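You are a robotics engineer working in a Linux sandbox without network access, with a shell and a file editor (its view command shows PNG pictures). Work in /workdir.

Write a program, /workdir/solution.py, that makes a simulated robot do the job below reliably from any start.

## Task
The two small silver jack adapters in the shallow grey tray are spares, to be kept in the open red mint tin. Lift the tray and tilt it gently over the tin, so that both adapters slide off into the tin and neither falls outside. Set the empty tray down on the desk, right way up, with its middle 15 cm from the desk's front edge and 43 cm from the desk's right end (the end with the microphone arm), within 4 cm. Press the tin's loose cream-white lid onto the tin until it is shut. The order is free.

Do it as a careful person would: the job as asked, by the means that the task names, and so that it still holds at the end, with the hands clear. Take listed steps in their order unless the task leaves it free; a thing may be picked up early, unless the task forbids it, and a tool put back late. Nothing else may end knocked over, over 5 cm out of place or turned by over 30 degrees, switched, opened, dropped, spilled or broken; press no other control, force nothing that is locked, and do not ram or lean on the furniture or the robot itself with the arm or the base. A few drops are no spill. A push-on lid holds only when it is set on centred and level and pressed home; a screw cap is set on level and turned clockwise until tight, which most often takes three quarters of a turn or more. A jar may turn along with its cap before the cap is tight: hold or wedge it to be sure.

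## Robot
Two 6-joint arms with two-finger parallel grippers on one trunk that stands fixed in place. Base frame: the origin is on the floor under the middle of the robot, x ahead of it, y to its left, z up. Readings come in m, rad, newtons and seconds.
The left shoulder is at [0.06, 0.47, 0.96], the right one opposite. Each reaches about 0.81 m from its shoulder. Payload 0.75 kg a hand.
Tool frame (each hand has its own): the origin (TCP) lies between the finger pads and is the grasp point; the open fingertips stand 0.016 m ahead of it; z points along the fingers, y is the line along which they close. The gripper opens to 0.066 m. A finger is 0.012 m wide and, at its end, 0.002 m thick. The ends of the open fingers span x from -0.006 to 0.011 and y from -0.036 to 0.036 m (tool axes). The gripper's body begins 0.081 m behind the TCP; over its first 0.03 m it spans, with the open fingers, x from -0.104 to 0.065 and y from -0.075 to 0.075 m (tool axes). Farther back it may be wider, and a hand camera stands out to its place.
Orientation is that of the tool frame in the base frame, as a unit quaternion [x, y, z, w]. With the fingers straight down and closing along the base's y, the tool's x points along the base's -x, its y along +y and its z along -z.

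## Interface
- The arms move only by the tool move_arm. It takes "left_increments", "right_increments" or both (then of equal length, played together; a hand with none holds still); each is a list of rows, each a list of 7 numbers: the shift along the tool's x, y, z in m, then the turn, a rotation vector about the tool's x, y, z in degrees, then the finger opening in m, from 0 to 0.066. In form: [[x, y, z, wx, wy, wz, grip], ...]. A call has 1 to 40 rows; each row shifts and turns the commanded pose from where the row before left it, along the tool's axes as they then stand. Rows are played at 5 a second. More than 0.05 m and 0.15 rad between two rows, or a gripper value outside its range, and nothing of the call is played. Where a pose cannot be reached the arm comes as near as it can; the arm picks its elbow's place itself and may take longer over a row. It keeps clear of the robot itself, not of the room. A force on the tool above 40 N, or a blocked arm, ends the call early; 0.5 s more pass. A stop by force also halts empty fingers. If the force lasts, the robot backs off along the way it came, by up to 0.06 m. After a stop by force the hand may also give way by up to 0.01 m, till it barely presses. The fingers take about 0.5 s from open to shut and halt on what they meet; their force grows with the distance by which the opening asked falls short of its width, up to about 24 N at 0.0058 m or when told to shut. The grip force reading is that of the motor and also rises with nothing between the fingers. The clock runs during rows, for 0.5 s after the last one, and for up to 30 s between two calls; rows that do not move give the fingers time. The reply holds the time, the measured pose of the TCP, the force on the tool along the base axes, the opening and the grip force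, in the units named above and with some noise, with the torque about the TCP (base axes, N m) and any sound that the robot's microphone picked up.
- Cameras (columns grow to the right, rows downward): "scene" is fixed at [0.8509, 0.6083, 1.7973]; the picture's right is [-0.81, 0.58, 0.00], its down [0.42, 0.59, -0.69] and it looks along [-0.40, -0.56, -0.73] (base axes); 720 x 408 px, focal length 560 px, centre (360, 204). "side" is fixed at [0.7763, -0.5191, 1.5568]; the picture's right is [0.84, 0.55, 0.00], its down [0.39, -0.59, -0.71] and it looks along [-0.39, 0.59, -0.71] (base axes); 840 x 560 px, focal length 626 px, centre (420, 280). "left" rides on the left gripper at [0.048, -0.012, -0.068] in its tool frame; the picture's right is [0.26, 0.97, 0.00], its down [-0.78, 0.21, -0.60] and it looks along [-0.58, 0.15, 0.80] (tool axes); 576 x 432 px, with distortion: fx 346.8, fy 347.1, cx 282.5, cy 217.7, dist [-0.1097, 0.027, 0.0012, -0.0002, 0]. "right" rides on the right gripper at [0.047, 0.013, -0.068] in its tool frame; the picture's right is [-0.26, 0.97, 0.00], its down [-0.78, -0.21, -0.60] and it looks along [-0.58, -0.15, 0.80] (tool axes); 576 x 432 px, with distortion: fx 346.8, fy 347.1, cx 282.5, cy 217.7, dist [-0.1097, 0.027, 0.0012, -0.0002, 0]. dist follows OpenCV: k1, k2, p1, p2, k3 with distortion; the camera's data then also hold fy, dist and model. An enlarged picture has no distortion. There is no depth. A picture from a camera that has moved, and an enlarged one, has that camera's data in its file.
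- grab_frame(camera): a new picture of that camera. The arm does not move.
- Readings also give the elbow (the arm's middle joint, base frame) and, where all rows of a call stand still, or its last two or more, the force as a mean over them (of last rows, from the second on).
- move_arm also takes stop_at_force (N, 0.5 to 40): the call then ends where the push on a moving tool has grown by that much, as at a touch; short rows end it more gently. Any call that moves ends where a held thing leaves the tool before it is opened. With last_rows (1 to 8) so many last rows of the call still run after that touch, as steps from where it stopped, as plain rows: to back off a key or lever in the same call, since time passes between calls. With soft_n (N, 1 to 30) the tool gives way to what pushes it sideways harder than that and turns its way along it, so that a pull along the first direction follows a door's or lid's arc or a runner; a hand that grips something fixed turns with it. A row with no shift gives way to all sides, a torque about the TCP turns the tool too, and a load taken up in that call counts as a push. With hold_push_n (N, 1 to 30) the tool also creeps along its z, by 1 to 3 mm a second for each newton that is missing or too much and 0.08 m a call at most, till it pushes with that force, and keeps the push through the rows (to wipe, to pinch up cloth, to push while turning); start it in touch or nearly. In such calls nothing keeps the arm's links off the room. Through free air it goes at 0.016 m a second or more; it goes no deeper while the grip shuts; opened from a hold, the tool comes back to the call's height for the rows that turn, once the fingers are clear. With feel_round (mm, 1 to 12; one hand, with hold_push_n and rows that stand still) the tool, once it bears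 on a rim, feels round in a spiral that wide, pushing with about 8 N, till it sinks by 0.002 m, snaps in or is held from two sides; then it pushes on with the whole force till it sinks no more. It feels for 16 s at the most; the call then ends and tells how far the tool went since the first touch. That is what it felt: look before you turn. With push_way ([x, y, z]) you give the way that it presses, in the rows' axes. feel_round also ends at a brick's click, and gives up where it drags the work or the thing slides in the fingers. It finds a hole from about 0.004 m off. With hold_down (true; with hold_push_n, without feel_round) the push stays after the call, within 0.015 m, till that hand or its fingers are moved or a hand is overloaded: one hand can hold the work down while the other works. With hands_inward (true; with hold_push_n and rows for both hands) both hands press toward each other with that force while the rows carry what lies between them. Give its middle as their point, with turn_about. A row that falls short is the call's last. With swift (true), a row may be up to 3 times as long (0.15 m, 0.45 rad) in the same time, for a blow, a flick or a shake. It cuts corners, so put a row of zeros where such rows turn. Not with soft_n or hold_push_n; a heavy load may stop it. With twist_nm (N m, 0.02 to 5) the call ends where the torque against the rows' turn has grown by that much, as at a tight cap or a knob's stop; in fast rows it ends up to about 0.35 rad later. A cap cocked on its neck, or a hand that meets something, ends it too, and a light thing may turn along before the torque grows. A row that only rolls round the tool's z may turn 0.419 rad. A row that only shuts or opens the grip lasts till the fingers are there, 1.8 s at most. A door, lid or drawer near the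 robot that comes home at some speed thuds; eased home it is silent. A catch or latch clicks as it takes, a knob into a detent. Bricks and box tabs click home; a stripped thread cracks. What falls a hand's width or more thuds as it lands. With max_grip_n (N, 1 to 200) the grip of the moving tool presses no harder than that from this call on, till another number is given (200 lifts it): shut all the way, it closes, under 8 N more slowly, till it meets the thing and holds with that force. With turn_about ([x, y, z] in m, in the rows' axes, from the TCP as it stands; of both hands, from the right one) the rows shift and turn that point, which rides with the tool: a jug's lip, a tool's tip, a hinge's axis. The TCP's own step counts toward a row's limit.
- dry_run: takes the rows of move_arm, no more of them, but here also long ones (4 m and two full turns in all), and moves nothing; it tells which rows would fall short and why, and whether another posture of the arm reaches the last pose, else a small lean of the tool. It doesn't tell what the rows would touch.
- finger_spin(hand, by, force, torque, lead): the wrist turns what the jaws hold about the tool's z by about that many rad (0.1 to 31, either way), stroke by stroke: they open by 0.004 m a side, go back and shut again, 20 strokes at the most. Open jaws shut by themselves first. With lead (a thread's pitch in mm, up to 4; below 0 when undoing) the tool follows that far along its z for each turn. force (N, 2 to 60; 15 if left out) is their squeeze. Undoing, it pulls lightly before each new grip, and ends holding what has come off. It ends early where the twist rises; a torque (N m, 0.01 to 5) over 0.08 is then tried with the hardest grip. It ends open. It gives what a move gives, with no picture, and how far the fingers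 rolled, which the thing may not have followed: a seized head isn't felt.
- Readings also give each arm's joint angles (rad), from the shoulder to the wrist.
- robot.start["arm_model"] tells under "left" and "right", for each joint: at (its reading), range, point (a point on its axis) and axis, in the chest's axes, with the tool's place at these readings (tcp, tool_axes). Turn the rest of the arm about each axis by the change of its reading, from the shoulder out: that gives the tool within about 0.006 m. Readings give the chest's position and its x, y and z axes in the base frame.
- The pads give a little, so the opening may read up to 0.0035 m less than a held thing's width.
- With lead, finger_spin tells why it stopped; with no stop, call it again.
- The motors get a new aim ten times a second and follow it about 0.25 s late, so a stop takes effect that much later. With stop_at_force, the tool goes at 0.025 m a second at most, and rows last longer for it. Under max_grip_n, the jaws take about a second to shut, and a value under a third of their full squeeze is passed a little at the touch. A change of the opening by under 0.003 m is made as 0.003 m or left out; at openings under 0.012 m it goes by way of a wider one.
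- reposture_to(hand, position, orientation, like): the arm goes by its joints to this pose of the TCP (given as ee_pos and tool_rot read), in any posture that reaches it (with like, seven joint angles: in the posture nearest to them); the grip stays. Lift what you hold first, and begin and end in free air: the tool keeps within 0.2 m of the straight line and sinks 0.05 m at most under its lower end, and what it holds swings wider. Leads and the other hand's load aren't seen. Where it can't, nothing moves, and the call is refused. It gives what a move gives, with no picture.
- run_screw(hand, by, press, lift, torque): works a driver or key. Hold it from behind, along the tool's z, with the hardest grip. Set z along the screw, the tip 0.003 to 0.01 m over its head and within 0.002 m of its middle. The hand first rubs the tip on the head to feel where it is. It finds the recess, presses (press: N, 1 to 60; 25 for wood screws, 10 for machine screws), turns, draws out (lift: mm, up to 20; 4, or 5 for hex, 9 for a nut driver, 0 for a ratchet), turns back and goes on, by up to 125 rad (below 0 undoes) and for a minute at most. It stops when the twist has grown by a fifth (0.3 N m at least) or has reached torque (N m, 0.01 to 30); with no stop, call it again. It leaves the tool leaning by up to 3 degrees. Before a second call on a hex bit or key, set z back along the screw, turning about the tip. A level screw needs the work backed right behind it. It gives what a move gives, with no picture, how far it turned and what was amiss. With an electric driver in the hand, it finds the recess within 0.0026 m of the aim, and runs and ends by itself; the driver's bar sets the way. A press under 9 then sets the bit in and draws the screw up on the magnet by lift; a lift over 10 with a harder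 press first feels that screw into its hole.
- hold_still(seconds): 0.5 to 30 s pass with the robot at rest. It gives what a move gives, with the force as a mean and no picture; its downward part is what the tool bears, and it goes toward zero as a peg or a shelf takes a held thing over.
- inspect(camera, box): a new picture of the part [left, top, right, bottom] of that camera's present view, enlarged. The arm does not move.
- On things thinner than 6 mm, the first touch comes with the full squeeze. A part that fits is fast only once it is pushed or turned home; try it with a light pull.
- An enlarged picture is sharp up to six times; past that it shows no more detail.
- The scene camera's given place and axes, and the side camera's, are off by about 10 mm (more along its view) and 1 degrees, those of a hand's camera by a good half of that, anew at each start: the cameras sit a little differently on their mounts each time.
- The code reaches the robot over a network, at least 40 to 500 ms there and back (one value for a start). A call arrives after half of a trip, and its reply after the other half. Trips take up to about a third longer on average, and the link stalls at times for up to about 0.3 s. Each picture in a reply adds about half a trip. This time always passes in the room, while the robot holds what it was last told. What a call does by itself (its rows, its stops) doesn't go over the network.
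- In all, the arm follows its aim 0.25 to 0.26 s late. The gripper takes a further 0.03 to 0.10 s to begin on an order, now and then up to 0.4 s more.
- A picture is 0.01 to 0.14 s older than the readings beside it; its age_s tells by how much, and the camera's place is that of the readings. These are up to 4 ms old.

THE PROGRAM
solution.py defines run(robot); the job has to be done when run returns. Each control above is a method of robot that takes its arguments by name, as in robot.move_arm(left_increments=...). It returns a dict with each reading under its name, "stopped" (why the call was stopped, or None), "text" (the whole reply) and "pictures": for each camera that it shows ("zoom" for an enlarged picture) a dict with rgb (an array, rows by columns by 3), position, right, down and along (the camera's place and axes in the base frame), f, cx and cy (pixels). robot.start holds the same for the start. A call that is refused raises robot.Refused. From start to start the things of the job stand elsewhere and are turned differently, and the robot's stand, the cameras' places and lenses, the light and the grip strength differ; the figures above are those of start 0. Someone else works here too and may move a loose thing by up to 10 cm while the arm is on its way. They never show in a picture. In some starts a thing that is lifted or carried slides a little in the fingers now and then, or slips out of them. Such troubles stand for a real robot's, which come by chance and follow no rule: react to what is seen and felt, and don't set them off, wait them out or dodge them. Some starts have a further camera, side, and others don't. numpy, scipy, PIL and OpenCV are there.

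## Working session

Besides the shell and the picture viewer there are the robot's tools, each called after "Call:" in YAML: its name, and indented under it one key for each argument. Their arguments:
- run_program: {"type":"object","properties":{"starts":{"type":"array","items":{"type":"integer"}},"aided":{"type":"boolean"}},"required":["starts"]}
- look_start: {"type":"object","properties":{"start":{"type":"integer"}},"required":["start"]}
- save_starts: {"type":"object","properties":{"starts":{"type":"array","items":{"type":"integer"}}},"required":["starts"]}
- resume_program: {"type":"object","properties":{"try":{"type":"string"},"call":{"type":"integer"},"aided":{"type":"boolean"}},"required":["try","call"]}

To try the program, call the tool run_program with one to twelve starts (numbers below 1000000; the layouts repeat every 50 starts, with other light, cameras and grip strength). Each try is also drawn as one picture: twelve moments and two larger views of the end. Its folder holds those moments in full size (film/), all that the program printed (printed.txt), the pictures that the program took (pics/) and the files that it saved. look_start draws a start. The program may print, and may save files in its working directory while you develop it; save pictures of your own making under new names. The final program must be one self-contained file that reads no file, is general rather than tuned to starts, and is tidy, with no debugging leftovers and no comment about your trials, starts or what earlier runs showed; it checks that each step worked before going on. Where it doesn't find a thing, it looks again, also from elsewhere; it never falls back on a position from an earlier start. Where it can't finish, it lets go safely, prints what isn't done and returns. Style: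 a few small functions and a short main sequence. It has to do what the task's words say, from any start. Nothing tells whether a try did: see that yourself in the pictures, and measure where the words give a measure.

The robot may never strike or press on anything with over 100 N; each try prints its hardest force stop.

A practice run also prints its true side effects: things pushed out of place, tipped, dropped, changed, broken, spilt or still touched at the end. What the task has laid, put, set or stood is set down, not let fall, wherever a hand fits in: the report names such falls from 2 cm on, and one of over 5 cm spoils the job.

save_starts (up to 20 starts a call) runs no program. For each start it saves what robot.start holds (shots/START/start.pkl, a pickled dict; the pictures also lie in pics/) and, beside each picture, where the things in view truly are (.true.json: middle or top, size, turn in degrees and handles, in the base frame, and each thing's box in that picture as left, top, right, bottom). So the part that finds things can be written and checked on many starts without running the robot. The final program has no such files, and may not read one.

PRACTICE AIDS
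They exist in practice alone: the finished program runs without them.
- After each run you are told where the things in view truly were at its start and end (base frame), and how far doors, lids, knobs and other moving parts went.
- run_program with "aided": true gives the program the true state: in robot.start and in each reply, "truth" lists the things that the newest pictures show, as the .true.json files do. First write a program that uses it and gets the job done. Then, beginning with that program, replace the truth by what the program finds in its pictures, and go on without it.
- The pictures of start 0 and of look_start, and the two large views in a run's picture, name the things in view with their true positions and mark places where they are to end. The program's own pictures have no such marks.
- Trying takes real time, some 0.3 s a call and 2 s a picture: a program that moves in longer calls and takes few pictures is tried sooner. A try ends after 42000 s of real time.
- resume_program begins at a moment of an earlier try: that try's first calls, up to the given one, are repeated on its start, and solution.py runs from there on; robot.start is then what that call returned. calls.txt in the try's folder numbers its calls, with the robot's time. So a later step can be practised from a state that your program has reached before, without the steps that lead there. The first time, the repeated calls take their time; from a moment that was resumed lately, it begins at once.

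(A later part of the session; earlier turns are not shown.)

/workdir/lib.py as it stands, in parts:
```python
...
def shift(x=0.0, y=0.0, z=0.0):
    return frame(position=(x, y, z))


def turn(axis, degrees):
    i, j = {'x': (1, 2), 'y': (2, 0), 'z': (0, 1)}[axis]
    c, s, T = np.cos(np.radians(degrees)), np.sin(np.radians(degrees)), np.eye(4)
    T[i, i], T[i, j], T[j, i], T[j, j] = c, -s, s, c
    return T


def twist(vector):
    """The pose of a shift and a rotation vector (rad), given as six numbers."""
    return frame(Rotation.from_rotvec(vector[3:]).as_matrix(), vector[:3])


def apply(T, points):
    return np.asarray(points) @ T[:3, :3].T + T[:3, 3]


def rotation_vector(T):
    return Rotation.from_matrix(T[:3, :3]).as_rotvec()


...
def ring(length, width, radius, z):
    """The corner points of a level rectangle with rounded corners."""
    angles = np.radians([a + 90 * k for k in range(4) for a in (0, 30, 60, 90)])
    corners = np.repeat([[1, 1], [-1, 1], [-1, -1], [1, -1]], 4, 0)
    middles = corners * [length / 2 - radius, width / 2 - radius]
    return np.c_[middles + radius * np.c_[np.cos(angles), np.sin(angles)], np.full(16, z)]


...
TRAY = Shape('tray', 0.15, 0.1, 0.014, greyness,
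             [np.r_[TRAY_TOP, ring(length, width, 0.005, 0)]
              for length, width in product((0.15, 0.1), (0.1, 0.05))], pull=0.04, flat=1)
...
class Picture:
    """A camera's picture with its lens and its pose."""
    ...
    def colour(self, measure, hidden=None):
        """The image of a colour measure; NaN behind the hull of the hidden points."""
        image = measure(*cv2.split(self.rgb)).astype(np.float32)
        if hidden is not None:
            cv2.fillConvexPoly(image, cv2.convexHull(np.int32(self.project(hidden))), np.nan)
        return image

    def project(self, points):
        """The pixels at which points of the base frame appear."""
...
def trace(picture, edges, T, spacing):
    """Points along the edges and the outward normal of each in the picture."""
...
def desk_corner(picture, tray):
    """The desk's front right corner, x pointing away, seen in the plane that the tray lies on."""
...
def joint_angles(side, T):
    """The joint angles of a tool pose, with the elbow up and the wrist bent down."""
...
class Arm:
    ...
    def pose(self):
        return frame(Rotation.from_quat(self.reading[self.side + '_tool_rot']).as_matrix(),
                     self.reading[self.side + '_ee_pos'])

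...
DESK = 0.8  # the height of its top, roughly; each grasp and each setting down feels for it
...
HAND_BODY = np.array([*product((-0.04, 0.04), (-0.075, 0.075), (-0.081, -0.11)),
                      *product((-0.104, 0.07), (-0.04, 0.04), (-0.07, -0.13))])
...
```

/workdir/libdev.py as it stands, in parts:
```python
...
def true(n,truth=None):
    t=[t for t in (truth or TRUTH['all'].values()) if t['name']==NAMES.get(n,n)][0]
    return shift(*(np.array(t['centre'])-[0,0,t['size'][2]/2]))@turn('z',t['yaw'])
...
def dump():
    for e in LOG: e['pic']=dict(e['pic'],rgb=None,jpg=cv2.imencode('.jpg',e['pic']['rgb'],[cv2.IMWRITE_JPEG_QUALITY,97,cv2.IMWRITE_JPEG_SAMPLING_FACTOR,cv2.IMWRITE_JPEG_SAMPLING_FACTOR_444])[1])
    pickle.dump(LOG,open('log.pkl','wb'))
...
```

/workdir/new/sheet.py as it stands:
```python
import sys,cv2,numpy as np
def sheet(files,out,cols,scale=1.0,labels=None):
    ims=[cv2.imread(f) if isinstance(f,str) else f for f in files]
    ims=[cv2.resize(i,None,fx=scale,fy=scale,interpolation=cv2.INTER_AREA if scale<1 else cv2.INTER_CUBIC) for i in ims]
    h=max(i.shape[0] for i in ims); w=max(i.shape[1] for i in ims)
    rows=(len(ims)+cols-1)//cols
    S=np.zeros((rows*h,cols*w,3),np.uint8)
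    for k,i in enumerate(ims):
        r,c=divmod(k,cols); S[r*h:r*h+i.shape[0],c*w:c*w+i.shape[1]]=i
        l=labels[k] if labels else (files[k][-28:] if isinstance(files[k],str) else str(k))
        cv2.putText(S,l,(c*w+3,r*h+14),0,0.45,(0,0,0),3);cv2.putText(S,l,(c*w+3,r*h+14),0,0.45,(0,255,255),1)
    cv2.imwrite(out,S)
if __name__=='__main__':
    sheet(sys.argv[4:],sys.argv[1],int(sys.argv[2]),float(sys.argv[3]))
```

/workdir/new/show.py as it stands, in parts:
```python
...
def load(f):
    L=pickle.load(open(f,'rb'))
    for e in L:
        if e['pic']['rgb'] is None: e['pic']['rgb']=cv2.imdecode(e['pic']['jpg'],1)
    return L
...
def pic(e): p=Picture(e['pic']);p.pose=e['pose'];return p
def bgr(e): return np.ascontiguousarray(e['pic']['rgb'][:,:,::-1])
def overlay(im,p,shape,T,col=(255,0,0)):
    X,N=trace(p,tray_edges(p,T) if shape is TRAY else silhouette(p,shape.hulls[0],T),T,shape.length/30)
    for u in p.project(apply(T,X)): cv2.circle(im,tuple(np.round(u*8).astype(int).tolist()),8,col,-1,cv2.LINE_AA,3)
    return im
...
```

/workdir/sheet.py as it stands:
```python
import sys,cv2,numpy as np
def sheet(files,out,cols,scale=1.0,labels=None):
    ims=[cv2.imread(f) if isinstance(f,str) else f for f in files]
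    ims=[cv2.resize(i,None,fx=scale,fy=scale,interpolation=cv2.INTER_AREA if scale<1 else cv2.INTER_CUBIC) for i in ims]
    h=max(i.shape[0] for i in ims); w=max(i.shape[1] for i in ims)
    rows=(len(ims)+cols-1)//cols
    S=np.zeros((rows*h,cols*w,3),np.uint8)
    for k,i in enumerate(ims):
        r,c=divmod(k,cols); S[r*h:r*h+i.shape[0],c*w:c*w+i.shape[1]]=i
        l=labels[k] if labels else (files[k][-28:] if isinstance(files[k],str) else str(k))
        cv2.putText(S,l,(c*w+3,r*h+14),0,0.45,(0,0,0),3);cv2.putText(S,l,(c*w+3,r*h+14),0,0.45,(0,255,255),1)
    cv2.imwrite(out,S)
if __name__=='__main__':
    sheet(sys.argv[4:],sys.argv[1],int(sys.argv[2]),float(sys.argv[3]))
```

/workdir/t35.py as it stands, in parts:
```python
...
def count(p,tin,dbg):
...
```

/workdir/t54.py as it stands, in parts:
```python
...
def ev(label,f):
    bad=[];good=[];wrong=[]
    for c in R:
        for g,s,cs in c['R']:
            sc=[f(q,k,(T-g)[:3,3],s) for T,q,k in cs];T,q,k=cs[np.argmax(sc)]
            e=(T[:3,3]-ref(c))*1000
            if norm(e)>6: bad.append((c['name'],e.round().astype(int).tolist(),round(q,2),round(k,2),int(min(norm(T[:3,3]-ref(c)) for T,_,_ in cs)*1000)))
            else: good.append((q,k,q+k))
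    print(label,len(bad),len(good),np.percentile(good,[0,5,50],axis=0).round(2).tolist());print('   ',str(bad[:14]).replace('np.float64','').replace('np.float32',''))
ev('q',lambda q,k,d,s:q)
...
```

View /workdir/v/a.png

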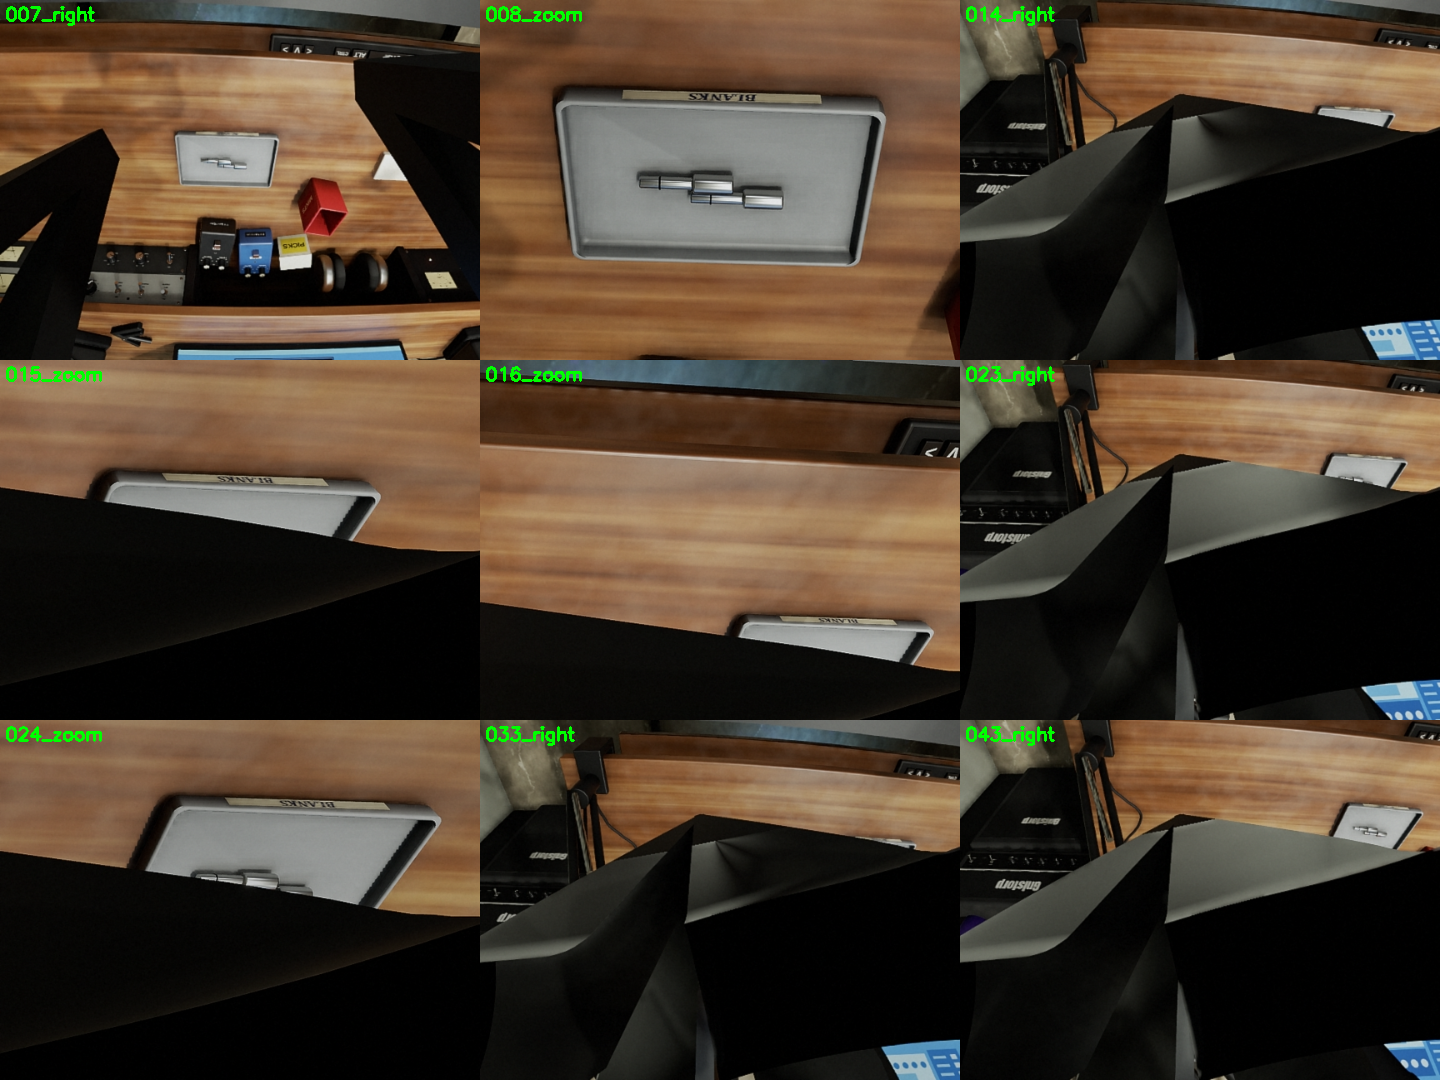

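```bash
cd /workdir && for d in runs/0[5-8]*_start*; do [ -f $d/trace.txt ] || continue; n=$(grep -c "view_desk TROUBLE" $d/trace.txt); m=$(grep -c " DESK " $d/trace.txt); echo "$n $m $d"; done | sort -k1,1nr -k2,2nr | awk '$2>0' > /tmp/vd.txt; head -24 /tmp/vd.txt; wc -l /tmp/vd.txt; awk '{c[$1]++} END{for(k in c) print k, c[k]}' /tmp/vd.txt | sort -n; cat runs/0[5-8]*_start*/trace.txt | grep "view_desk TROUBLE" | cut -d' ' -f4- | sort | uniq -c; cat src/exp21.py src/exp22.py; ls src/exp*.py | xargs grep -l view_desk
```

```text
12 3 runs/076_start326
10 2 runs/050_start71
9 2 runs/063_start135
7 2 runs/057_start100
7 2 runs/060_start100
7 2 runs/061_start100
6 2 runs/076_start319
5 3 runs/066_start90
5 2 runs/076_start310
3 2 runs/050_start66
3 2 runs/057_start85
3 2 runs/066_start140
3 2 runs/067_start190
3 2 runs/067_start240
3 2 runs/074_start140
3 2 runs/082_start140
3 2 runs/082_start66
2 2 runs/060_start110
1 4 runs/075_start215
1 2 runs/050_start74
1 2 runs/050_start75
1 2 runs/050_start78
1 2 runs/050_start81
1 2 runs/057_start75
128 /tmp/vd.txt
0 94
1 16
2 1
3 8
5 2
6 1
7 3
9 1
10 1
12 1
     50 the edges of the desk are not seen
     60 the tray is not seen standing near its place

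HEIGHT,SPEED=0.012,0.08
def run(robot):
    robot=Spy(robot);robot.start=dict(robot.start,pictures={'left':robot.grab_frame(camera='left')["pictures"]['left']})
    arm=Arm(robot,'left',Ear());arm.opening=0;P=arm.pose;print(arm.width,P[:3,3])
    try:
        arm.lift(HEIGHT);tr(robot,('mint tin',))
        arm.nudge(shift(.19,.044,HEIGHT)@P@turn('z',0),speed=SPEED)
    except Trouble as t: print(str(t)[:70],arm.pose[:3,3])
    robot.hold_still(seconds=1);tr(robot,('mint tin',))

TARGET=0.449,0.040,101
def run(robot):
    robot=Spy(robot);robot.start=dict(robot.start,pictures={'left':robot.grab_frame(camera='left')["pictures"]['left']})
    arm=Arm(robot,'left',Ear());arm.opening=0;P=arm.pose;arm.trail=[P]
    T=level(true('tin',robot.grab_frame(camera='scene')['truth'] + TRUTH['last']))
    G=shift(TARGET[0],TARGET[1],T[2,3])@turn('z',TARGET[2]);G=G@inv(T)@P
    arm.lift(0.015);arm.follow(shift(z=0.015)@G);arm.put(G,within=0.002)
    arm.opening=OPEN;arm.move(hand(0.24,0.3,1.02,-40,10))
src/exp17.py
src/exp19.py
```

```bash
cd /workdir && cat show.py | head -40; cat > t162.py <<'E'
from show import *
import os
out=[]
for d in sorted(glob.glob('runs/0[5-8]*_start*')):
    if not os.path.exists(d+'/log.pkl'): continue
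    try: L=pickle.load(open(d+'/log.pkl','rb'))
    except Exception: continue
    cal=[e for e in L if e['tag']=='cal' and e['seen']>.7]
    desk=[e for e in L if e['tag']=='desk']
    srch=[e for e in L if e['tag']=='search' and e['shape']=='tray' and e['seen']>.55]
    if not(cal and desk and srch): continue
    s=int(d.split('start')[1])
    if any(o['start']==s for o in out): continue
    out.append(dict(start=s,run=d,mount=inv(cal[0]['tool'])@cal[0]['pose'],desk=desk,search=srch[0]['T'],tray=true('tray',desk[0]['truth'].values()),top=desk[0]['truth'].get('studio desk',{}).get('top')))
pickle.dump(out,open('desks.pkl','wb'));print(len(out))
E
timeout 500 python3 t162.py; ls -la desks.pkl
```

```text
from libdev import *
from sheet import sheet
import glob,sys
def load(f):
    L=pickle.load(open(f,'rb'))
    for e in L:
        if e['pic']['rgb'] is None: e['pic']['rgb']=cv2.imdecode(e['pic']['jpg'],1)
    return L
def logs(pat): return [(d.split('/')[-1],load(d+'/log.pkl')) for d in sorted(glob.glob('runs/'+pat)) if glob.glob(d+'/log.pkl')]
def pic(e): p=Picture(e['pic']);p.pose=e['pose'];return p
def bgr(e): return np.ascontiguousarray(e['pic']['rgb'][:,:,::-1])
def overlay(im,p,shape,T,col=(255,0,0)):
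    X,N=trace(p,tray_edges(p,T) if shape is TRAY else silhouette(p,shape.hulls[0],T),T,shape.length/30)
    for u in p.project(apply(T,X)): cv2.circle(im,tuple(np.round(u*8).astype(int).tolist()),8,col,-1,cv2.LINE_AA,3)
    return im
SH={s.name:s for s in(TIN,LID,TRAY,ADAPTER)};SH['tilted']=TILTED_TRAY
if __name__=='__main__':
    ims,lab=[],[]
    for n,L in logs(sys.argv[1]):
        for i,e in enumerate(L):
            if any(t in e['tag'] for t in sys.argv[2].split(',')):
                im=bgr(e)
                if 'T' in e: overlay(im,pic(e),SH[e['shape']],e['T'])
                ims.append(im);lab.append(f"{n[4:]} {i} {e['tag']} {e.get('seen',0):.2f}")
    k=int(sys.argv[5]) if len(sys.argv)>5 else 0
    sheet(ims[k:k+24],'v/a.png',int(sys.argv[3]),float(sys.argv[4]),lab[k:k+24]);print(len(ims))
101
-rw-r--r-- 1 agent agent 29121951 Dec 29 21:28 desks.pkl
```

```bash
cd /workdir && cat > t163.py <<'E'
from show import *
D=pickle.load(open('desks.pkl','rb'))
ims=[];lab=[]
a,b=np.array([6.2,1.9,18.9])/1000,np.array([10.7,9.3,-1.1])/1000
for o in [o for o in D if o['start'] in (326,71,135,100,319,90,310,66,85,140,0,44)]:
    e=o['desk'][-1];e['pic']['rgb']=cv2.imdecode(e['pic']['jpg'],1);p=pic(e);im=bgr(e)
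    tool=p.pose@inv(o['mount'])
    for s in (1,-1):
        for t in np.linspace(0,3,31):
            u=p.project(apply(tool,(a+(b-a)*t)*[1,s,1]));cv2.circle(im,(int(u[0]),int(u[1])),2,(0,255,0),-1)
    overlay(im,p,TRAY,e['T']);ims.append(im);lab.append(str(o['start']))
sheet(ims,'v/a.png',4,0.7,lab)
E
python3 t163.py
```

```text
(no output)
```

View /workdir/v/a.png

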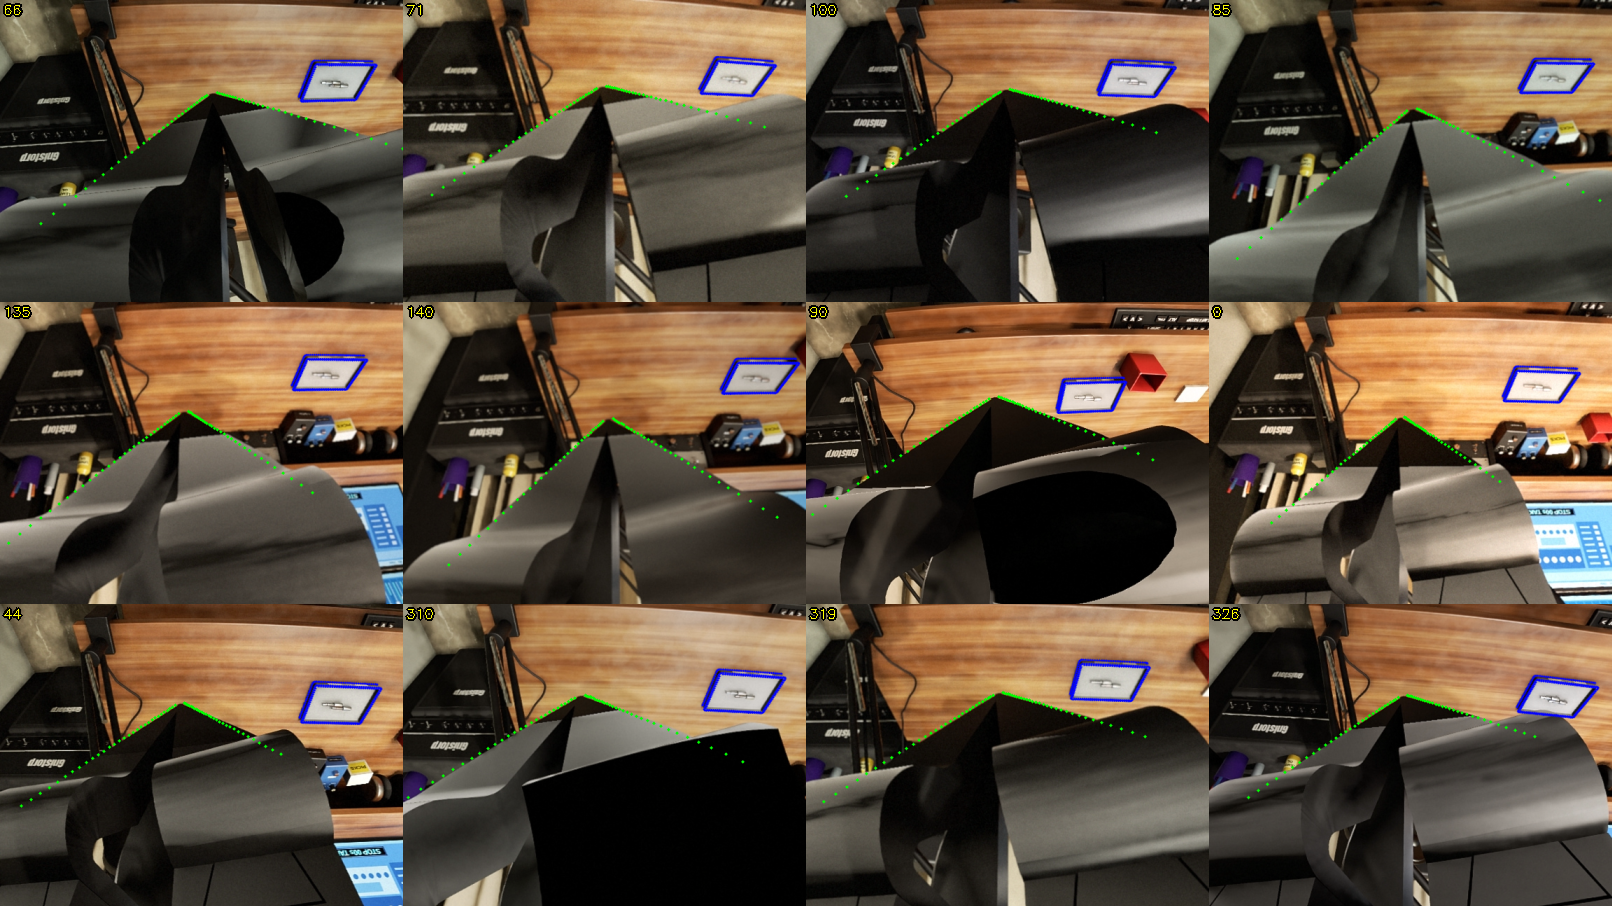

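```bash
cd /workdir && cat > t164.py <<'E'
from show import *
D=pickle.load(open('desks.pkl','rb'))
def aimed(eye,target):
    x,y,z=np.subtract(target,eye)
    return shift(*eye)@turn('z',np.degrees(np.arctan2(y,x)))@turn('y',np.degrees(np.arctan2(np.hypot(x,y),z)))@turn('z',90)
def cam(corner,pitch,aside,roll=0,x=.1,height=.44,pan=0):
    y=corner[1,3]+aside
    ahead=height*np.tan(np.arctan2(corner[0,3]-x,height)+np.radians(pitch))
    return aimed((x,y,DESK+height),(x+ahead,y+pan,DESK))@turn('z',roll)
if __name__=='__main__':
    S=[];lags=[]
    for o in D:
        if o['top'] is None: continue
        e=o['desk'][-1];e['pic']['rgb']=cv2.imdecode(e['pic']['jpg'],1);p=pic(e)
        try: c=desk_corner(p,e['T'])
        except Trouble: continue
        tc=shift(o['top'][0]-.18,o['top'][1]-.72,.8)
        wood=p.colour(woodiness)>.15
        cv2.fillConvexPoly(w:=np.uint8(wood),cv2.convexHull(np.int32(p.project(apply(e['T'],ring(.16,.11,.005,.014).tolist()+ring(.16,.11,.005,0).tolist())))),1)
        w=cv2.morphologyEx(w,cv2.MORPH_OPEN,np.ones((3,3)))
        roof=np.array([np.nonzero(w[:260,u])[0].max() if w[:260,u].any() else 200 for u in range(576)])
        from scipy.ndimage import median_filter
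        roof=median_filter(roof,15)
        c0=shift(-.16,-.54)@shift(*o['search'][:2,3],DESK)
        tr_=open(o['run']+'/trace.txt').read()
        if 'view_desk TROUBLE' not in tr_ and 'DESK (28, 0.25' in tr_:
            lag=inv(cam(c0,28,.25))@o['desk'][0]['pose'];lags.append(np.r_[lag[:3,3]*1000,np.degrees(rotation_vector(lag))])
        S.append(dict(start=o['start'],E=tc@inv(c),tc=tc,c0=c0,c1=c,roof=roof,tray=o['tray'],mount=o['mount'],lens=dict(e['pic'],rgb=np.zeros((2,2,3),np.uint8),jpg=None),fails=tr_.count('view_desk TROUBLE')))
    print(len(S),'lag',np.mean(lags,0).round(1),np.std(lags,0).round(1))
    R=np.array([np.degrees(rotation_vector(s['E'])) for s in S]);print('E',R.mean(0),R.std(0))
    print('roof',np.percentile([s['roof'][[330,400,450,500,550]] for s in S],[0,5,50],axis=0))
    print('c0 err',np.std([(s['c0']-s['c1'])[:2,3] for s in S],0),np.mean([(s['c0']-s['c1'])[:2,3] for s in S],0))
    pickle.dump((S,np.array(lags)),open('desks2.pkl','wb'))
E
python3 t164.py
```

```text
101 lag [-2.8 -2.7 -0.8 -0.3  0.5  0.5] [1.6 1.4 1.5 0.3 0.2 0.2]
E [-0.1821 -0.8072 -0.3464] [1.8926 1.7524 2.1851]
roof [[134. 149. 153. 143. 136.]
 [143. 162. 157. 168. 172.]
 [182. 197. 190. 226. 251.]]
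c0 err [0.0235 0.0229] [0.0063 0.0064]
```

```bash
cd /workdir && cat > t165.py <<'E'
from t164 import *
S,lags=pickle.load(open('desks2.pkl','rb'));rng=np.random.default_rng(0)
lens=Picture(S[0]['lens']);LAG=twist(np.r_[lags.mean(0)[:3]/1000,np.radians(lags.mean(0)[3:])])
def sample_start():
    a,b=S[rng.integers(len(S))],S[rng.integers(len(S))]
    d=shift(rng.choice([.42,.47,.52])-.18-a['tc'][0,3],rng.choice([-.01,.04,.09])-.72-a['tc'][1,3])
    tc=d@a['tc'];E=a['E'];c1=inv(E)@tc
    return dict(E=E,tc=tc,c1=c1,c0=shift(*(a['c0']-a['c1'])[:3,3])@c1,roof=b['roof']-rng.uniform(0,10),tray=d@a['tray'],mount=b['mount'])
def margins(s,corner,view):
    lens.pose=s['E']@cam(corner,*view)@LAG
    u=lens.project(apply(s['tray'],TRAY.hulls[0]));uu=np.clip(u[:,0].astype(int),330,575)
    t=min((s['roof'][uu]-u[:,1]).min(),576-u[:,0].max(),u[:,1].min())
    c=lens.project(apply(s['tc'],[(0.01,-.012,0),(.035,-.012,0)])).min()
    ys=np.linspace(.54+Y0,.54+.1,40);e=lens.project(apply(s['tc'],np.c_[-.008+0*ys,ys,0*ys]))
    return t,c,np.mean((e[:,1]>0)&(e[:,0]<576))
Y0=-.35
P=[sample_start() for _ in range(1500)]
def ok(s,corner,v,frac): t,c,f=margins(s,corner,v);return t>0 and c>2 and f>frac
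if __name__=='__main__':
    old=((28, 0.25), (30, 0.23), (26, 0.25), (32, 0.21),(28, 0.21), (24, 0.29), (34, 0.23), (30, 0.3))
    M=np.array([[ok(s,s['c0'],v,.7) for v in old] for s in P]);print('old',M.mean(0).round(2),'none',np.mean(M.sum(1)==0))
    Y0=-.45
    for x,h in ((.1,.44),(.1,.48),(.06,.44)):
      for roll in (0,5,10,15):
        print(x,h,roll,[[round(np.mean([ok(s,s['c0'],(p,a,roll,x,h),.4) for s in P[:500]]),2) for p in (24,26,28,30,32)] for a in (.25,.3)])
E
python3 t165.py | sed 's/np.float64//g; s/[()]//g'
```

```text
old [0.65 0.57 0.57 0.35 0.63 0.48 0.04 0.57] none 0.07866666666666666
0.1 0.44 0 [[0.51, 0.57, 0.67, 0.67, 0.49], [0.44, 0.53, 0.64, 0.62, 0.48]]
0.1 0.44 5 [[0.65, 0.71, 0.74, 0.63, 0.38], [0.57, 0.64, 0.68, 0.61, 0.43]]
0.1 0.44 10 [[0.76, 0.8, 0.79, 0.62, 0.34], [0.66, 0.67, 0.66, 0.55, 0.38]]
0.1 0.44 15 [[0.85, 0.85, 0.82, 0.64, 0.31], [0.68, 0.65, 0.58, 0.4, 0.27]]
0.1 0.48 0 [[0.56, 0.63, 0.73, 0.7, 0.5], [0.5, 0.61, 0.7, 0.68, 0.51]]
0.1 0.48 5 [[0.71, 0.76, 0.79, 0.67, 0.4], [0.67, 0.73, 0.77, 0.68, 0.48]]
0.1 0.48 10 [[0.82, 0.84, 0.84, 0.67, 0.35], [0.75, 0.76, 0.79, 0.68, 0.53]]
0.1 0.48 15 [[0.91, 0.89, 0.85, 0.68, 0.35], [0.78, 0.79, 0.77, 0.7, 0.49]]
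0.06 0.44 0 [[0.61, 0.67, 0.76, 0.7, 0.51], [0.57, 0.64, 0.73, 0.7, 0.51]]
0.06 0.44 5 [[0.75, 0.79, 0.79, 0.67, 0.4], [0.69, 0.73, 0.77, 0.66, 0.46]]
0.06 0.44 10 [[0.86, 0.86, 0.83, 0.65, 0.34], [0.76, 0.74, 0.77, 0.63, 0.47]]
0.06 0.44 15 [[0.92, 0.88, 0.84, 0.65, 0.33], [0.76, 0.75, 0.73, 0.53, 0.36]]
```

```bash
cd /workdir && cat > t166.py <<'E'
import t165
from t165 import *
t165.Y0=-.45
def q(s,v): return joint_angles('right',cam(s['c0'],*v)@inv(s['mount']))
for roll in (0,15,20,25,30):
    for a in (.2,.25):
        print(roll,a,[round(float(np.mean([ok(s,s['c0'],(p,a,roll),.4) for s in P[:500]])),2) for p in (16,18,20,22,24,26,28)],end=' ')
        Q=np.array([q(s,(22 if roll else 28,a,roll)) for s in P[:300]]);print(Q.min(0).round(),Q.max(0).round())
E
python3 t166.py
```

```text
0 0.2 [0.11, 0.17, 0.24, 0.38, 0.47, 0.53, 0.63] [-70. -53.  97. -23. 105. -75.] [ 66. -40. 105.  22. 120.  41.]
0 0.25 [0.09, 0.15, 0.26, 0.36, 0.51, 0.57, 0.67] [-47. -53.  94. -25. 105. -54.] [ 77. -33. 105.  17. 120.  50.]
15 0.2 [0.44, 0.56, 0.73, 0.86, 0.87, 0.84, 0.71] [-69. -51.  97.  -5. 106. -63.] [ 46. -35. 106.  23. 127.  41.]
15 0.25 [0.39, 0.53, 0.68, 0.78, 0.85, 0.85, 0.82] [-56. -51.  97. -12. 103. -49.] [ 63. -37. 106.  22. 126.  55.]
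20 0.2 [0.6, 0.75, 0.88, 0.94, 0.91, 0.87, 0.69] [-72. -51.  96.  -1. 104. -60.] [ 42. -34. 107.  26. 128.  42.]
20 0.25 [0.52, 0.68, 0.79, 0.87, 0.89, 0.86, 0.82] [-61. -52.  99. -10. 101. -48.] [ 62. -39. 107.  25. 127.  58.]
25 0.2 [0.78, 0.9, 0.96, 0.94, 0.91, 0.82, 0.65] [-74. -52.  96.   3. 102. -58.] [ 37. -33. 108.  29. 129.  42.]
25 0.25 [0.68, 0.79, 0.87, 0.91, 0.88, 0.85, 0.74] [-65. -52.  99.  -9.  98. -47.] [ 60. -40. 108.  29. 128.  61.]
30 0.2 [0.92, 0.97, 0.93, 0.91, 0.78, 0.63, 0.28] [-76. -53.  96.   7. 100. -55.] [ 31. -33. 109.  33. 130.  41.]
30 0.25 [0.8, 0.88, 0.93, 0.89, 0.87, 0.75, 0.62] [-69. -53. 100.  -7.  96. -46.] [ 58. -40. 109.  33. 129.  64.]
```

```bash
cd /workdir && python3 - <<'E'
import pickle,glob,numpy as np
f=sorted(glob.glob('shots/*/start.pkl'))[0];s=pickle.load(open(f,'rb'))
m=s['arm_model']['right']
print([np.degrees(j['range']).round().tolist() for j in m['joints']] if 'joints' in m else m)
E
grep -h "view_desk" runs/082_start66/moves.txt | cut -c1-200 | head -8; grep -l ANCHOR runs/0[78]*/trace.txt | wc -l; grep -h ANCHOR runs/0[5-8]*/trace.txt | awk '{print $NF}' | sort | uniq -c
```

```text
{'at': [1.04371, 0.21642, 0.0, 1.06308, 0.00192, 1.87256, 1.04091], 'range': [[-3.05433, 3.05433], [-1.81514, 1.22173], [0.0, 0.0], [0.03491, 3.10669], [-3.05433, 3.05433], [-1.8326, 2.19911], [-3.05433, 3.05433]], 'point': [[0.06, -0.47, -0.0481], [0.06, -0.47, 0.0], [0.06, -0.47, 0.0], [0.1217, -0.364, 0.2802], [0.218, -0.1985, 0.3376], [0.2662, -0.1157, 0.3664], [0.2655, -0.1165, 0.2616]], 'axis': [[0.0, 0.0, 1.0], [-0.8643, 0.5031, 0.0], [0.0, 0.0, 0.0], [-0.8643, 0.5031, 0.0], [0.4819, 0.8278, 0.2872], [-0.8645, 0.5026, 0.0019], [-0.0069, -0.0081, -0.9999]], 'slides': [False, False, False, False, False, False, False], 'tcp': [0.2649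, -0.1173, 0.1666], 'tool_axes': [[-1.0, -0.0024, 0.0061], [-0.0025, 1.0, -0.0081], [-0.0061, -0.0081, -0.9999]]}
8 l park<use<view_desk pose 240.2,299.0,1019.3 cmd-pose -0,1,1 F [8, -11, 7] q [44, -27, 0, 124, 0, 73, 4] lag [-0.2, -0.3, 0.1, 0.4, -0.0, -0.0] w 0.0659
9 r park<view_desk<g pose 219.4,-280.5,969.5 cmd-pose 1,1,0 F [6, 11, 4] q [53, -28, 0, 136, -4, 58, 14] lag [-0.3, -0.0, -0.1, 0.3, -0.2, -0.6] w 0.0659
10 r view_desk<g<measure_desk pose 151.5,-400.9,1187.2 cmd-pose 1,4,2 F [3, -1, -12] q [55, -44, 0, 101, -11, 116, 35] lag [1.1, 1.0, -0.9, -0.2, 0.3, 1.1] w 0.0
16 r park<view_desk<g pose 219.4,-279.9,974.8 cmd-pose 1,-0,-5 F [-1, 1, 8] q [52, -29, 0, 136, -3, 58, 14] lag [0.1, 1.3, -0.1, -0.4, 0.2, 0.3] w 0.0656
17 r view_desk<g<measure_desk pose 153.9,-417.0,1187.2 cmd-pose 0,1,4 F [0, 3, -10] q [50, -47, 0, 102, -12, 115, 29] lag [1.0, 0.7, -1.1, -0.6, 0.9, 0.6] w 0.0
23 r park<view_desk<g pose 221.3,-279.3,975.6 cmd-pose -1,-1,-6 F [1, 0, 9] q [52, -29, 0, 135, -3, 58, 14] lag [0.3, 0.7, 0.5, -0.2, -0.2, 0.3] w 0.0659
24 r view_desk<g<measure_desk pose 149.7,-398.2,1185.3 cmd-pose 1,2,2 F [1, -1, -12] q [53, -44, 0, 101, -9, 116, 34] lag [0.5, 0.8, -0.9, -0.2, 0.6, 0.5] w 0.0
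30 r park<view_desk<g pose 219.4,-280.0,976.7 cmd-pose 1,0,-7 F [-1, 1, 8] q [52, -29, 0, 135, -3, 59, 14] lag [-0.0, 1.1, 0.4, -0.2, -0.6, 0.0] w 0.0659
0
      3 move
```

```bash
cd /workdir && cat > t167.py <<'E'
import t165
from t165 import *
t165.Y0=-.45
def tool(s,v): return cam(s['c0'],*v)@inv(s['mount'])
def stats(v,n=200):
    T=[tool(s,v) for s in P[:n]];Q=np.array([joint_angles('right',t) for t in T])
    r=[apply(t,(0,0,-.2))[0]-.06 for t in T]
    good=np.array([ok(s,s['c0'],v,.4) for s in P[:n]])
    return good.mean(),np.percentile(Q[:,4],99),np.percentile(r,1),np.abs(Q[:,0]).max(),np.abs(Q[:,3]).max()
if __name__=='__main__':
    print('old',np.round(stats((28,.25,0)),3))
    res=[]
    for v in product((18,21,24,27),(.2,.24),(15,22,30),(.1,.13,.16),(.36,.4,.44),(0,.05)):
        Q=[joint_angles('right',tool(s,v))[4] for s in P[:60]]
        if max(Q)>124: continue
        res.append((stats(v,120),v))
    for r,v in sorted(res,key=lambda p:-p[0][0])[:25]: print(np.round(r,3),v)
E
timeout 550 python3 t167.py
```

```text
old [  0.69  117.907   0.026  76.75   24.502]
[  0.942 120.595   0.032  73.433  27.157] (21, 0.2, 22, 0.1, 0.4, 0)
[  0.933 122.914   0.068  59.675  24.966] (24, 0.2, 22, 0.13, 0.44, 0)
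[  0.925 123.336   0.034  74.299  29.51 ] (18, 0.2, 30, 0.1, 0.4, 0)
[  0.925 116.915   0.069  59.121  23.221] (21, 0.2, 22, 0.13, 0.4, 0)
[  0.925 123.154   0.027  76.901  32.415] (21, 0.2, 30, 0.1, 0.4, 0)
[  0.917 121.081   0.105  48.461  21.112] (24, 0.2, 22, 0.16, 0.44, 0)
[  0.908 118.625   0.065  63.462  27.949] (21, 0.2, 30, 0.13, 0.4, 0)
[  0.9   119.628   0.072  61.285  25.563] (18, 0.2, 30, 0.13, 0.4, 0)
[  0.9   120.375   0.024  76.459  30.163] (24, 0.2, 22, 0.1, 0.4, 0)
[  0.892 117.093   0.028  76.743  30.633] (18, 0.2, 30, 0.1, 0.36, 0)
[  0.892 122.849   0.034  68.439  29.455] (18, 0.24, 30, 0.1, 0.4, 0)
[  0.892 116.152   0.102  52.422  24.817] (21, 0.2, 30, 0.16, 0.4, 0)
[  0.892 123.907   0.033  70.732  25.706] (24, 0.2, 15, 0.1, 0.44, 0)
[  0.883 117.51    0.11   50.724  22.876] (18, 0.2, 30, 0.16, 0.4, 0)
[  0.883 115.859   0.062  61.575  25.769] (24, 0.2, 22, 0.13, 0.4, 0)
[  0.867 121.351   0.108  41.51   24.031] (21, 0.24, 30, 0.16, 0.44, 0)
[  0.867 117.803   0.027  73.512  27.03 ] (24, 0.2, 15, 0.1, 0.4, 0)
[  0.858 122.397   0.033  63.237  24.482] (24, 0.24, 15, 0.1, 0.44, 0)
[  0.858 120.853   0.068  49.208  24.177] (24, 0.24, 22, 0.13, 0.44, 0)
[  0.858 122.364   0.063  55.537  29.235] (24, 0.24, 30, 0.13, 0.44, 0)
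[  0.85  120.55    0.039  70.496  24.276] (18, 0.2, 22, 0.1, 0.4, 0)
[  0.85  114.446   0.025  76.275  28.49 ] (21, 0.2, 22, 0.1, 0.36, 0)
[  0.85  121.043   0.113  35.728  18.791] (21, 0.24, 22, 0.16, 0.44, 0)
[  0.85  121.336   0.071  55.568  20.423] (24, 0.2, 15, 0.13, 0.44, 0)
[  0.85  119.792   0.071  47.76   19.358] (24, 0.24, 15, 0.13, 0.44, 0)
```

```bash
cd /workdir && cat > t168.py <<'E'
from t167 import *
D=pickle.load(open('desks.pkl','rb'))
for o in D[:30]:
    t=o['desk'][-1]['truth']
    if 'microphone arm' in t and 'microphone boom' in t:
        print(o['top']);[print(t[k]) for k in t if 'microphone' in k];break
near=[s for s in P if s['tc'][0,3]<.25][:200]
for v in ((28,.25,0,.1,.44),(32,.21,0,.1,.44),(34,.23,0,.1,.44),(21,.2,22,.1,.4),(22,.21,22,.11,.42),(22,.21,22,.12,.42),(24,.2,22,.13,.44)):
    X=np.array([apply(inv(s['tc'])@s['E']@tool(s,v),np.r_[HAND_BODY,[[0,0,.019]]]) for s in near])
    k=X[:,:,0].mean(0).argmax();print(v,'foremost',X[:,k].mean(0),'max x',X[:,:,0].max().round(3),'min y',X[:,:,1].min().round(3),np.round(stats(v,300),3))
E
python3 t168.py; ls runs/083_start330/film | head -20
```

```text
[0.42, 0.04, 0.8]
{'name': 'microphone boom', 'centre': [0.422, -0.286, 1.223], 'handles': [[0.369, -0.429, 1.233]], 'moves': 'turns', 'axis': [0.94, -0.34, 0.0], 'pivot': [0.337, -0.517, 1.15], 'now': 45.0, 'shut_open': [-5.0, 45.0]}
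{'name': 'microphone arm', 'centre': [0.294, -0.579, 0.965], 'handles': [[0.304, -0.566, 1.005]], 'moves': 'turns', 'axis': [0.0, 0.0, 1.0], 'pivot': [0.27, -0.615, 0.86], 'now': -20.0, 'shut_open': [-20.0, 80.0]}
{'name': 'vocal microphone lead', 'centre': [0.448, -0.608, 0.824], 'corners': [[0.59, -0.625, 0.903], [0.286, -0.615, 0.826], [0.286, -0.615, 0.826], [0.59, -0.625, 0.903]], 'top_z': 0.904}
(28, 0.25, 0, 0.1, 0.44) foremost [0.0115 0.2456 0.48  ] max x 0.033 min y 0.134 [  0.693 118.347   0.026  76.75   24.502]
(32, 0.21, 0, 0.1, 0.44) foremost [0.0084 0.2057 0.4907] max x 0.03 min y 0.094 [  0.48  116.976   0.015  77.706  29.538]
(34, 0.23, 0, 0.1, 0.44) foremost [0.0069 0.2257 0.4959] max x 0.029 min y 0.113 [  0.1   117.459   0.01   83.766  33.305]
(21, 0.2, 22, 0.1, 0.4) foremost [0.006  0.2256 0.4345] max x 0.025 min y 0.065 [  0.917 120.827   0.032  74.159  27.157]
(22, 0.21, 22, 0.11, 0.42) foremost [0.0163 0.2356 0.4518] max x 0.035 min y 0.077 [  0.933 121.944   0.045  67.218  26.372]
(22, 0.21, 22, 0.12, 0.42) foremost [0.0268 0.2355 0.4487] max x 0.046 min y 0.078 [  0.933 121.044   0.058  62.205  24.804]
(24, 0.2, 22, 0.13, 0.44) foremost [0.0364 0.2254 0.469 ] max x 0.056 min y 0.07 [  0.923 123.44    0.068  60.439  24.966]
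00_0s.png
01_86s.png
02_155s.png
03_339s.png
04_535s.png
05_917s.png
06_1129s.png
07_1558s.png
08_1918s.png
09_2620s.png
10_3065s.png
11_3424s.png
```

View /workdir/runs/083_start330/film.png

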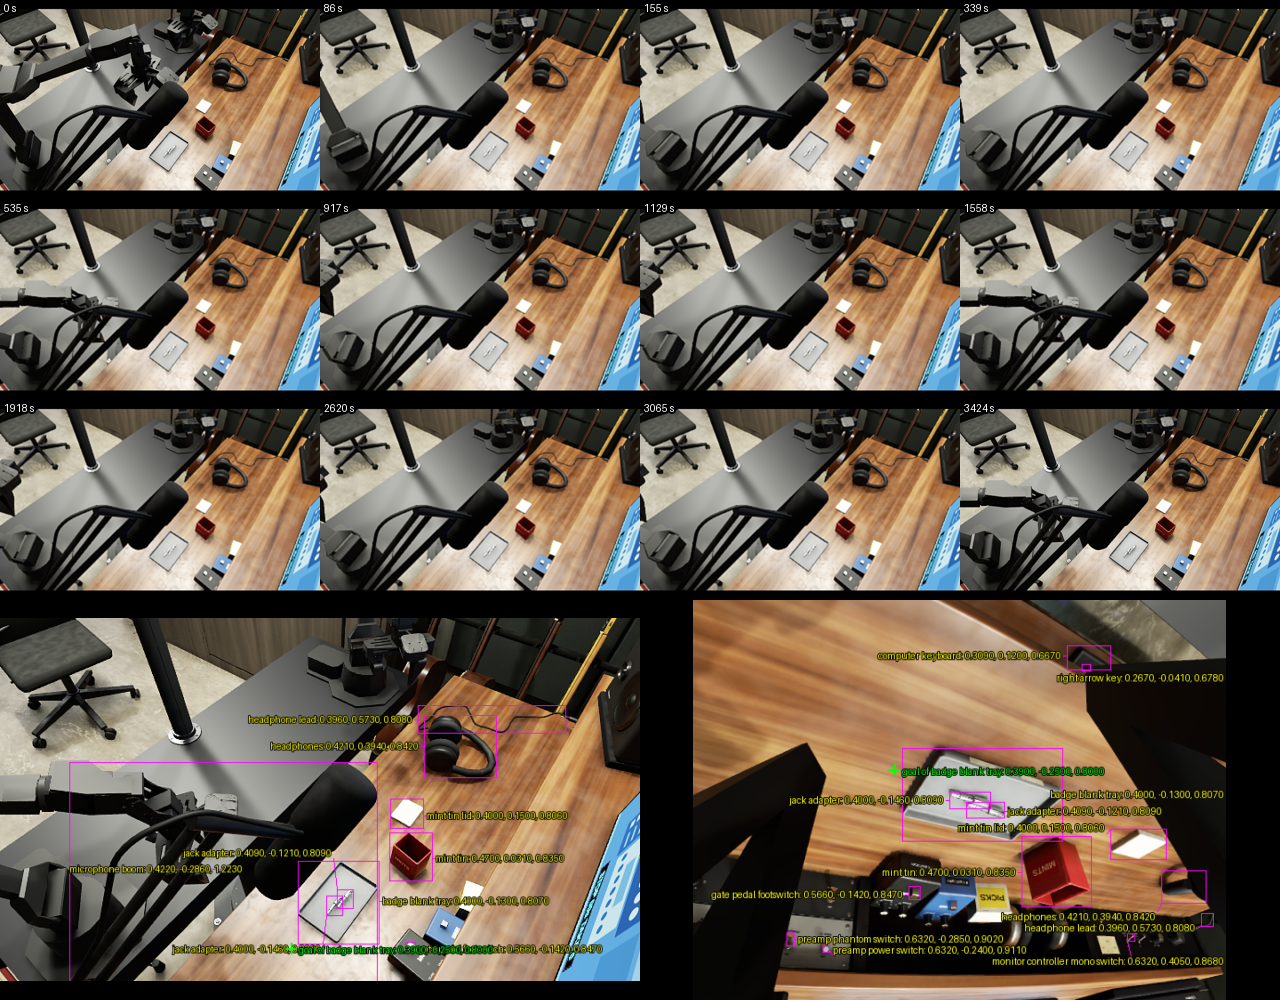

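```bash
cd /workdir && cat > t169.py <<'E'
from t167 import *
C=[(p,a,r,.11,.42) for p in (16,18,20,22,24,26,28,30) for a in (.19,.21,.23,.25,.28) for r in (0,12,17,22,27)]
C=[v for v in C if max(joint_angles('right',tool(s,v))[4] for s in P[:80])<123]
M=np.array([[ok(s,s['c0'],v,.4) for v in C] for s in P[:700]]);M1=np.array([[ok(s,s['c1'],v,.4) for v in C] for s in P[:700]])
pickle.dump((C,M,M1),open('views.pkl','wb'))
left=np.ones(700,bool)
for k in range(6):
    i=(M[left].sum(0)+.001*M.mean(0)).argmax();left&=~M[:,i];print(C[i][:3],M[:,i].mean().round(2),M1[:,i].mean().round(2),left.sum())
print([(C[i][:3],M1[:,i].mean().round(3).item()) for i in np.argsort(-M1.mean(0))[:20]])
E
timeout 570 python3 t169.py
```

```text
(22, 0.21, 22) 0.94 0.94 42
(26, 0.25, 27) 0.79 0.98 14
(20, 0.23, 22) 0.83 0.84 0
(22, 0.21, 22) 0.94 0.94 0
(22, 0.21, 22) 0.94 0.94 0
(22, 0.21, 22) 0.94 0.94 0
[((28, 0.25, 22), 0.997), ((26, 0.21, 22), 0.993), ((26, 0.19, 22), 0.991), ((24, 0.23, 27), 0.99), ((28, 0.25, 17), 0.99), ((26, 0.25, 22), 0.989), ((26, 0.23, 22), 0.989), ((24, 0.25, 27), 0.986), ((26, 0.19, 17), 0.984), ((24, 0.19, 22), 0.984), ((26, 0.25, 27), 0.981), ((24, 0.21, 22), 0.98), ((26, 0.21, 17), 0.977), ((28, 0.23, 17), 0.977), ((28, 0.23, 22), 0.976), ((24, 0.23, 22), 0.974), ((22, 0.23, 27), 0.971), ((26, 0.23, 17), 0.971), ((28, 0.25, 12), 0.969), ((28, 0.23, 12), 0.964)]
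```

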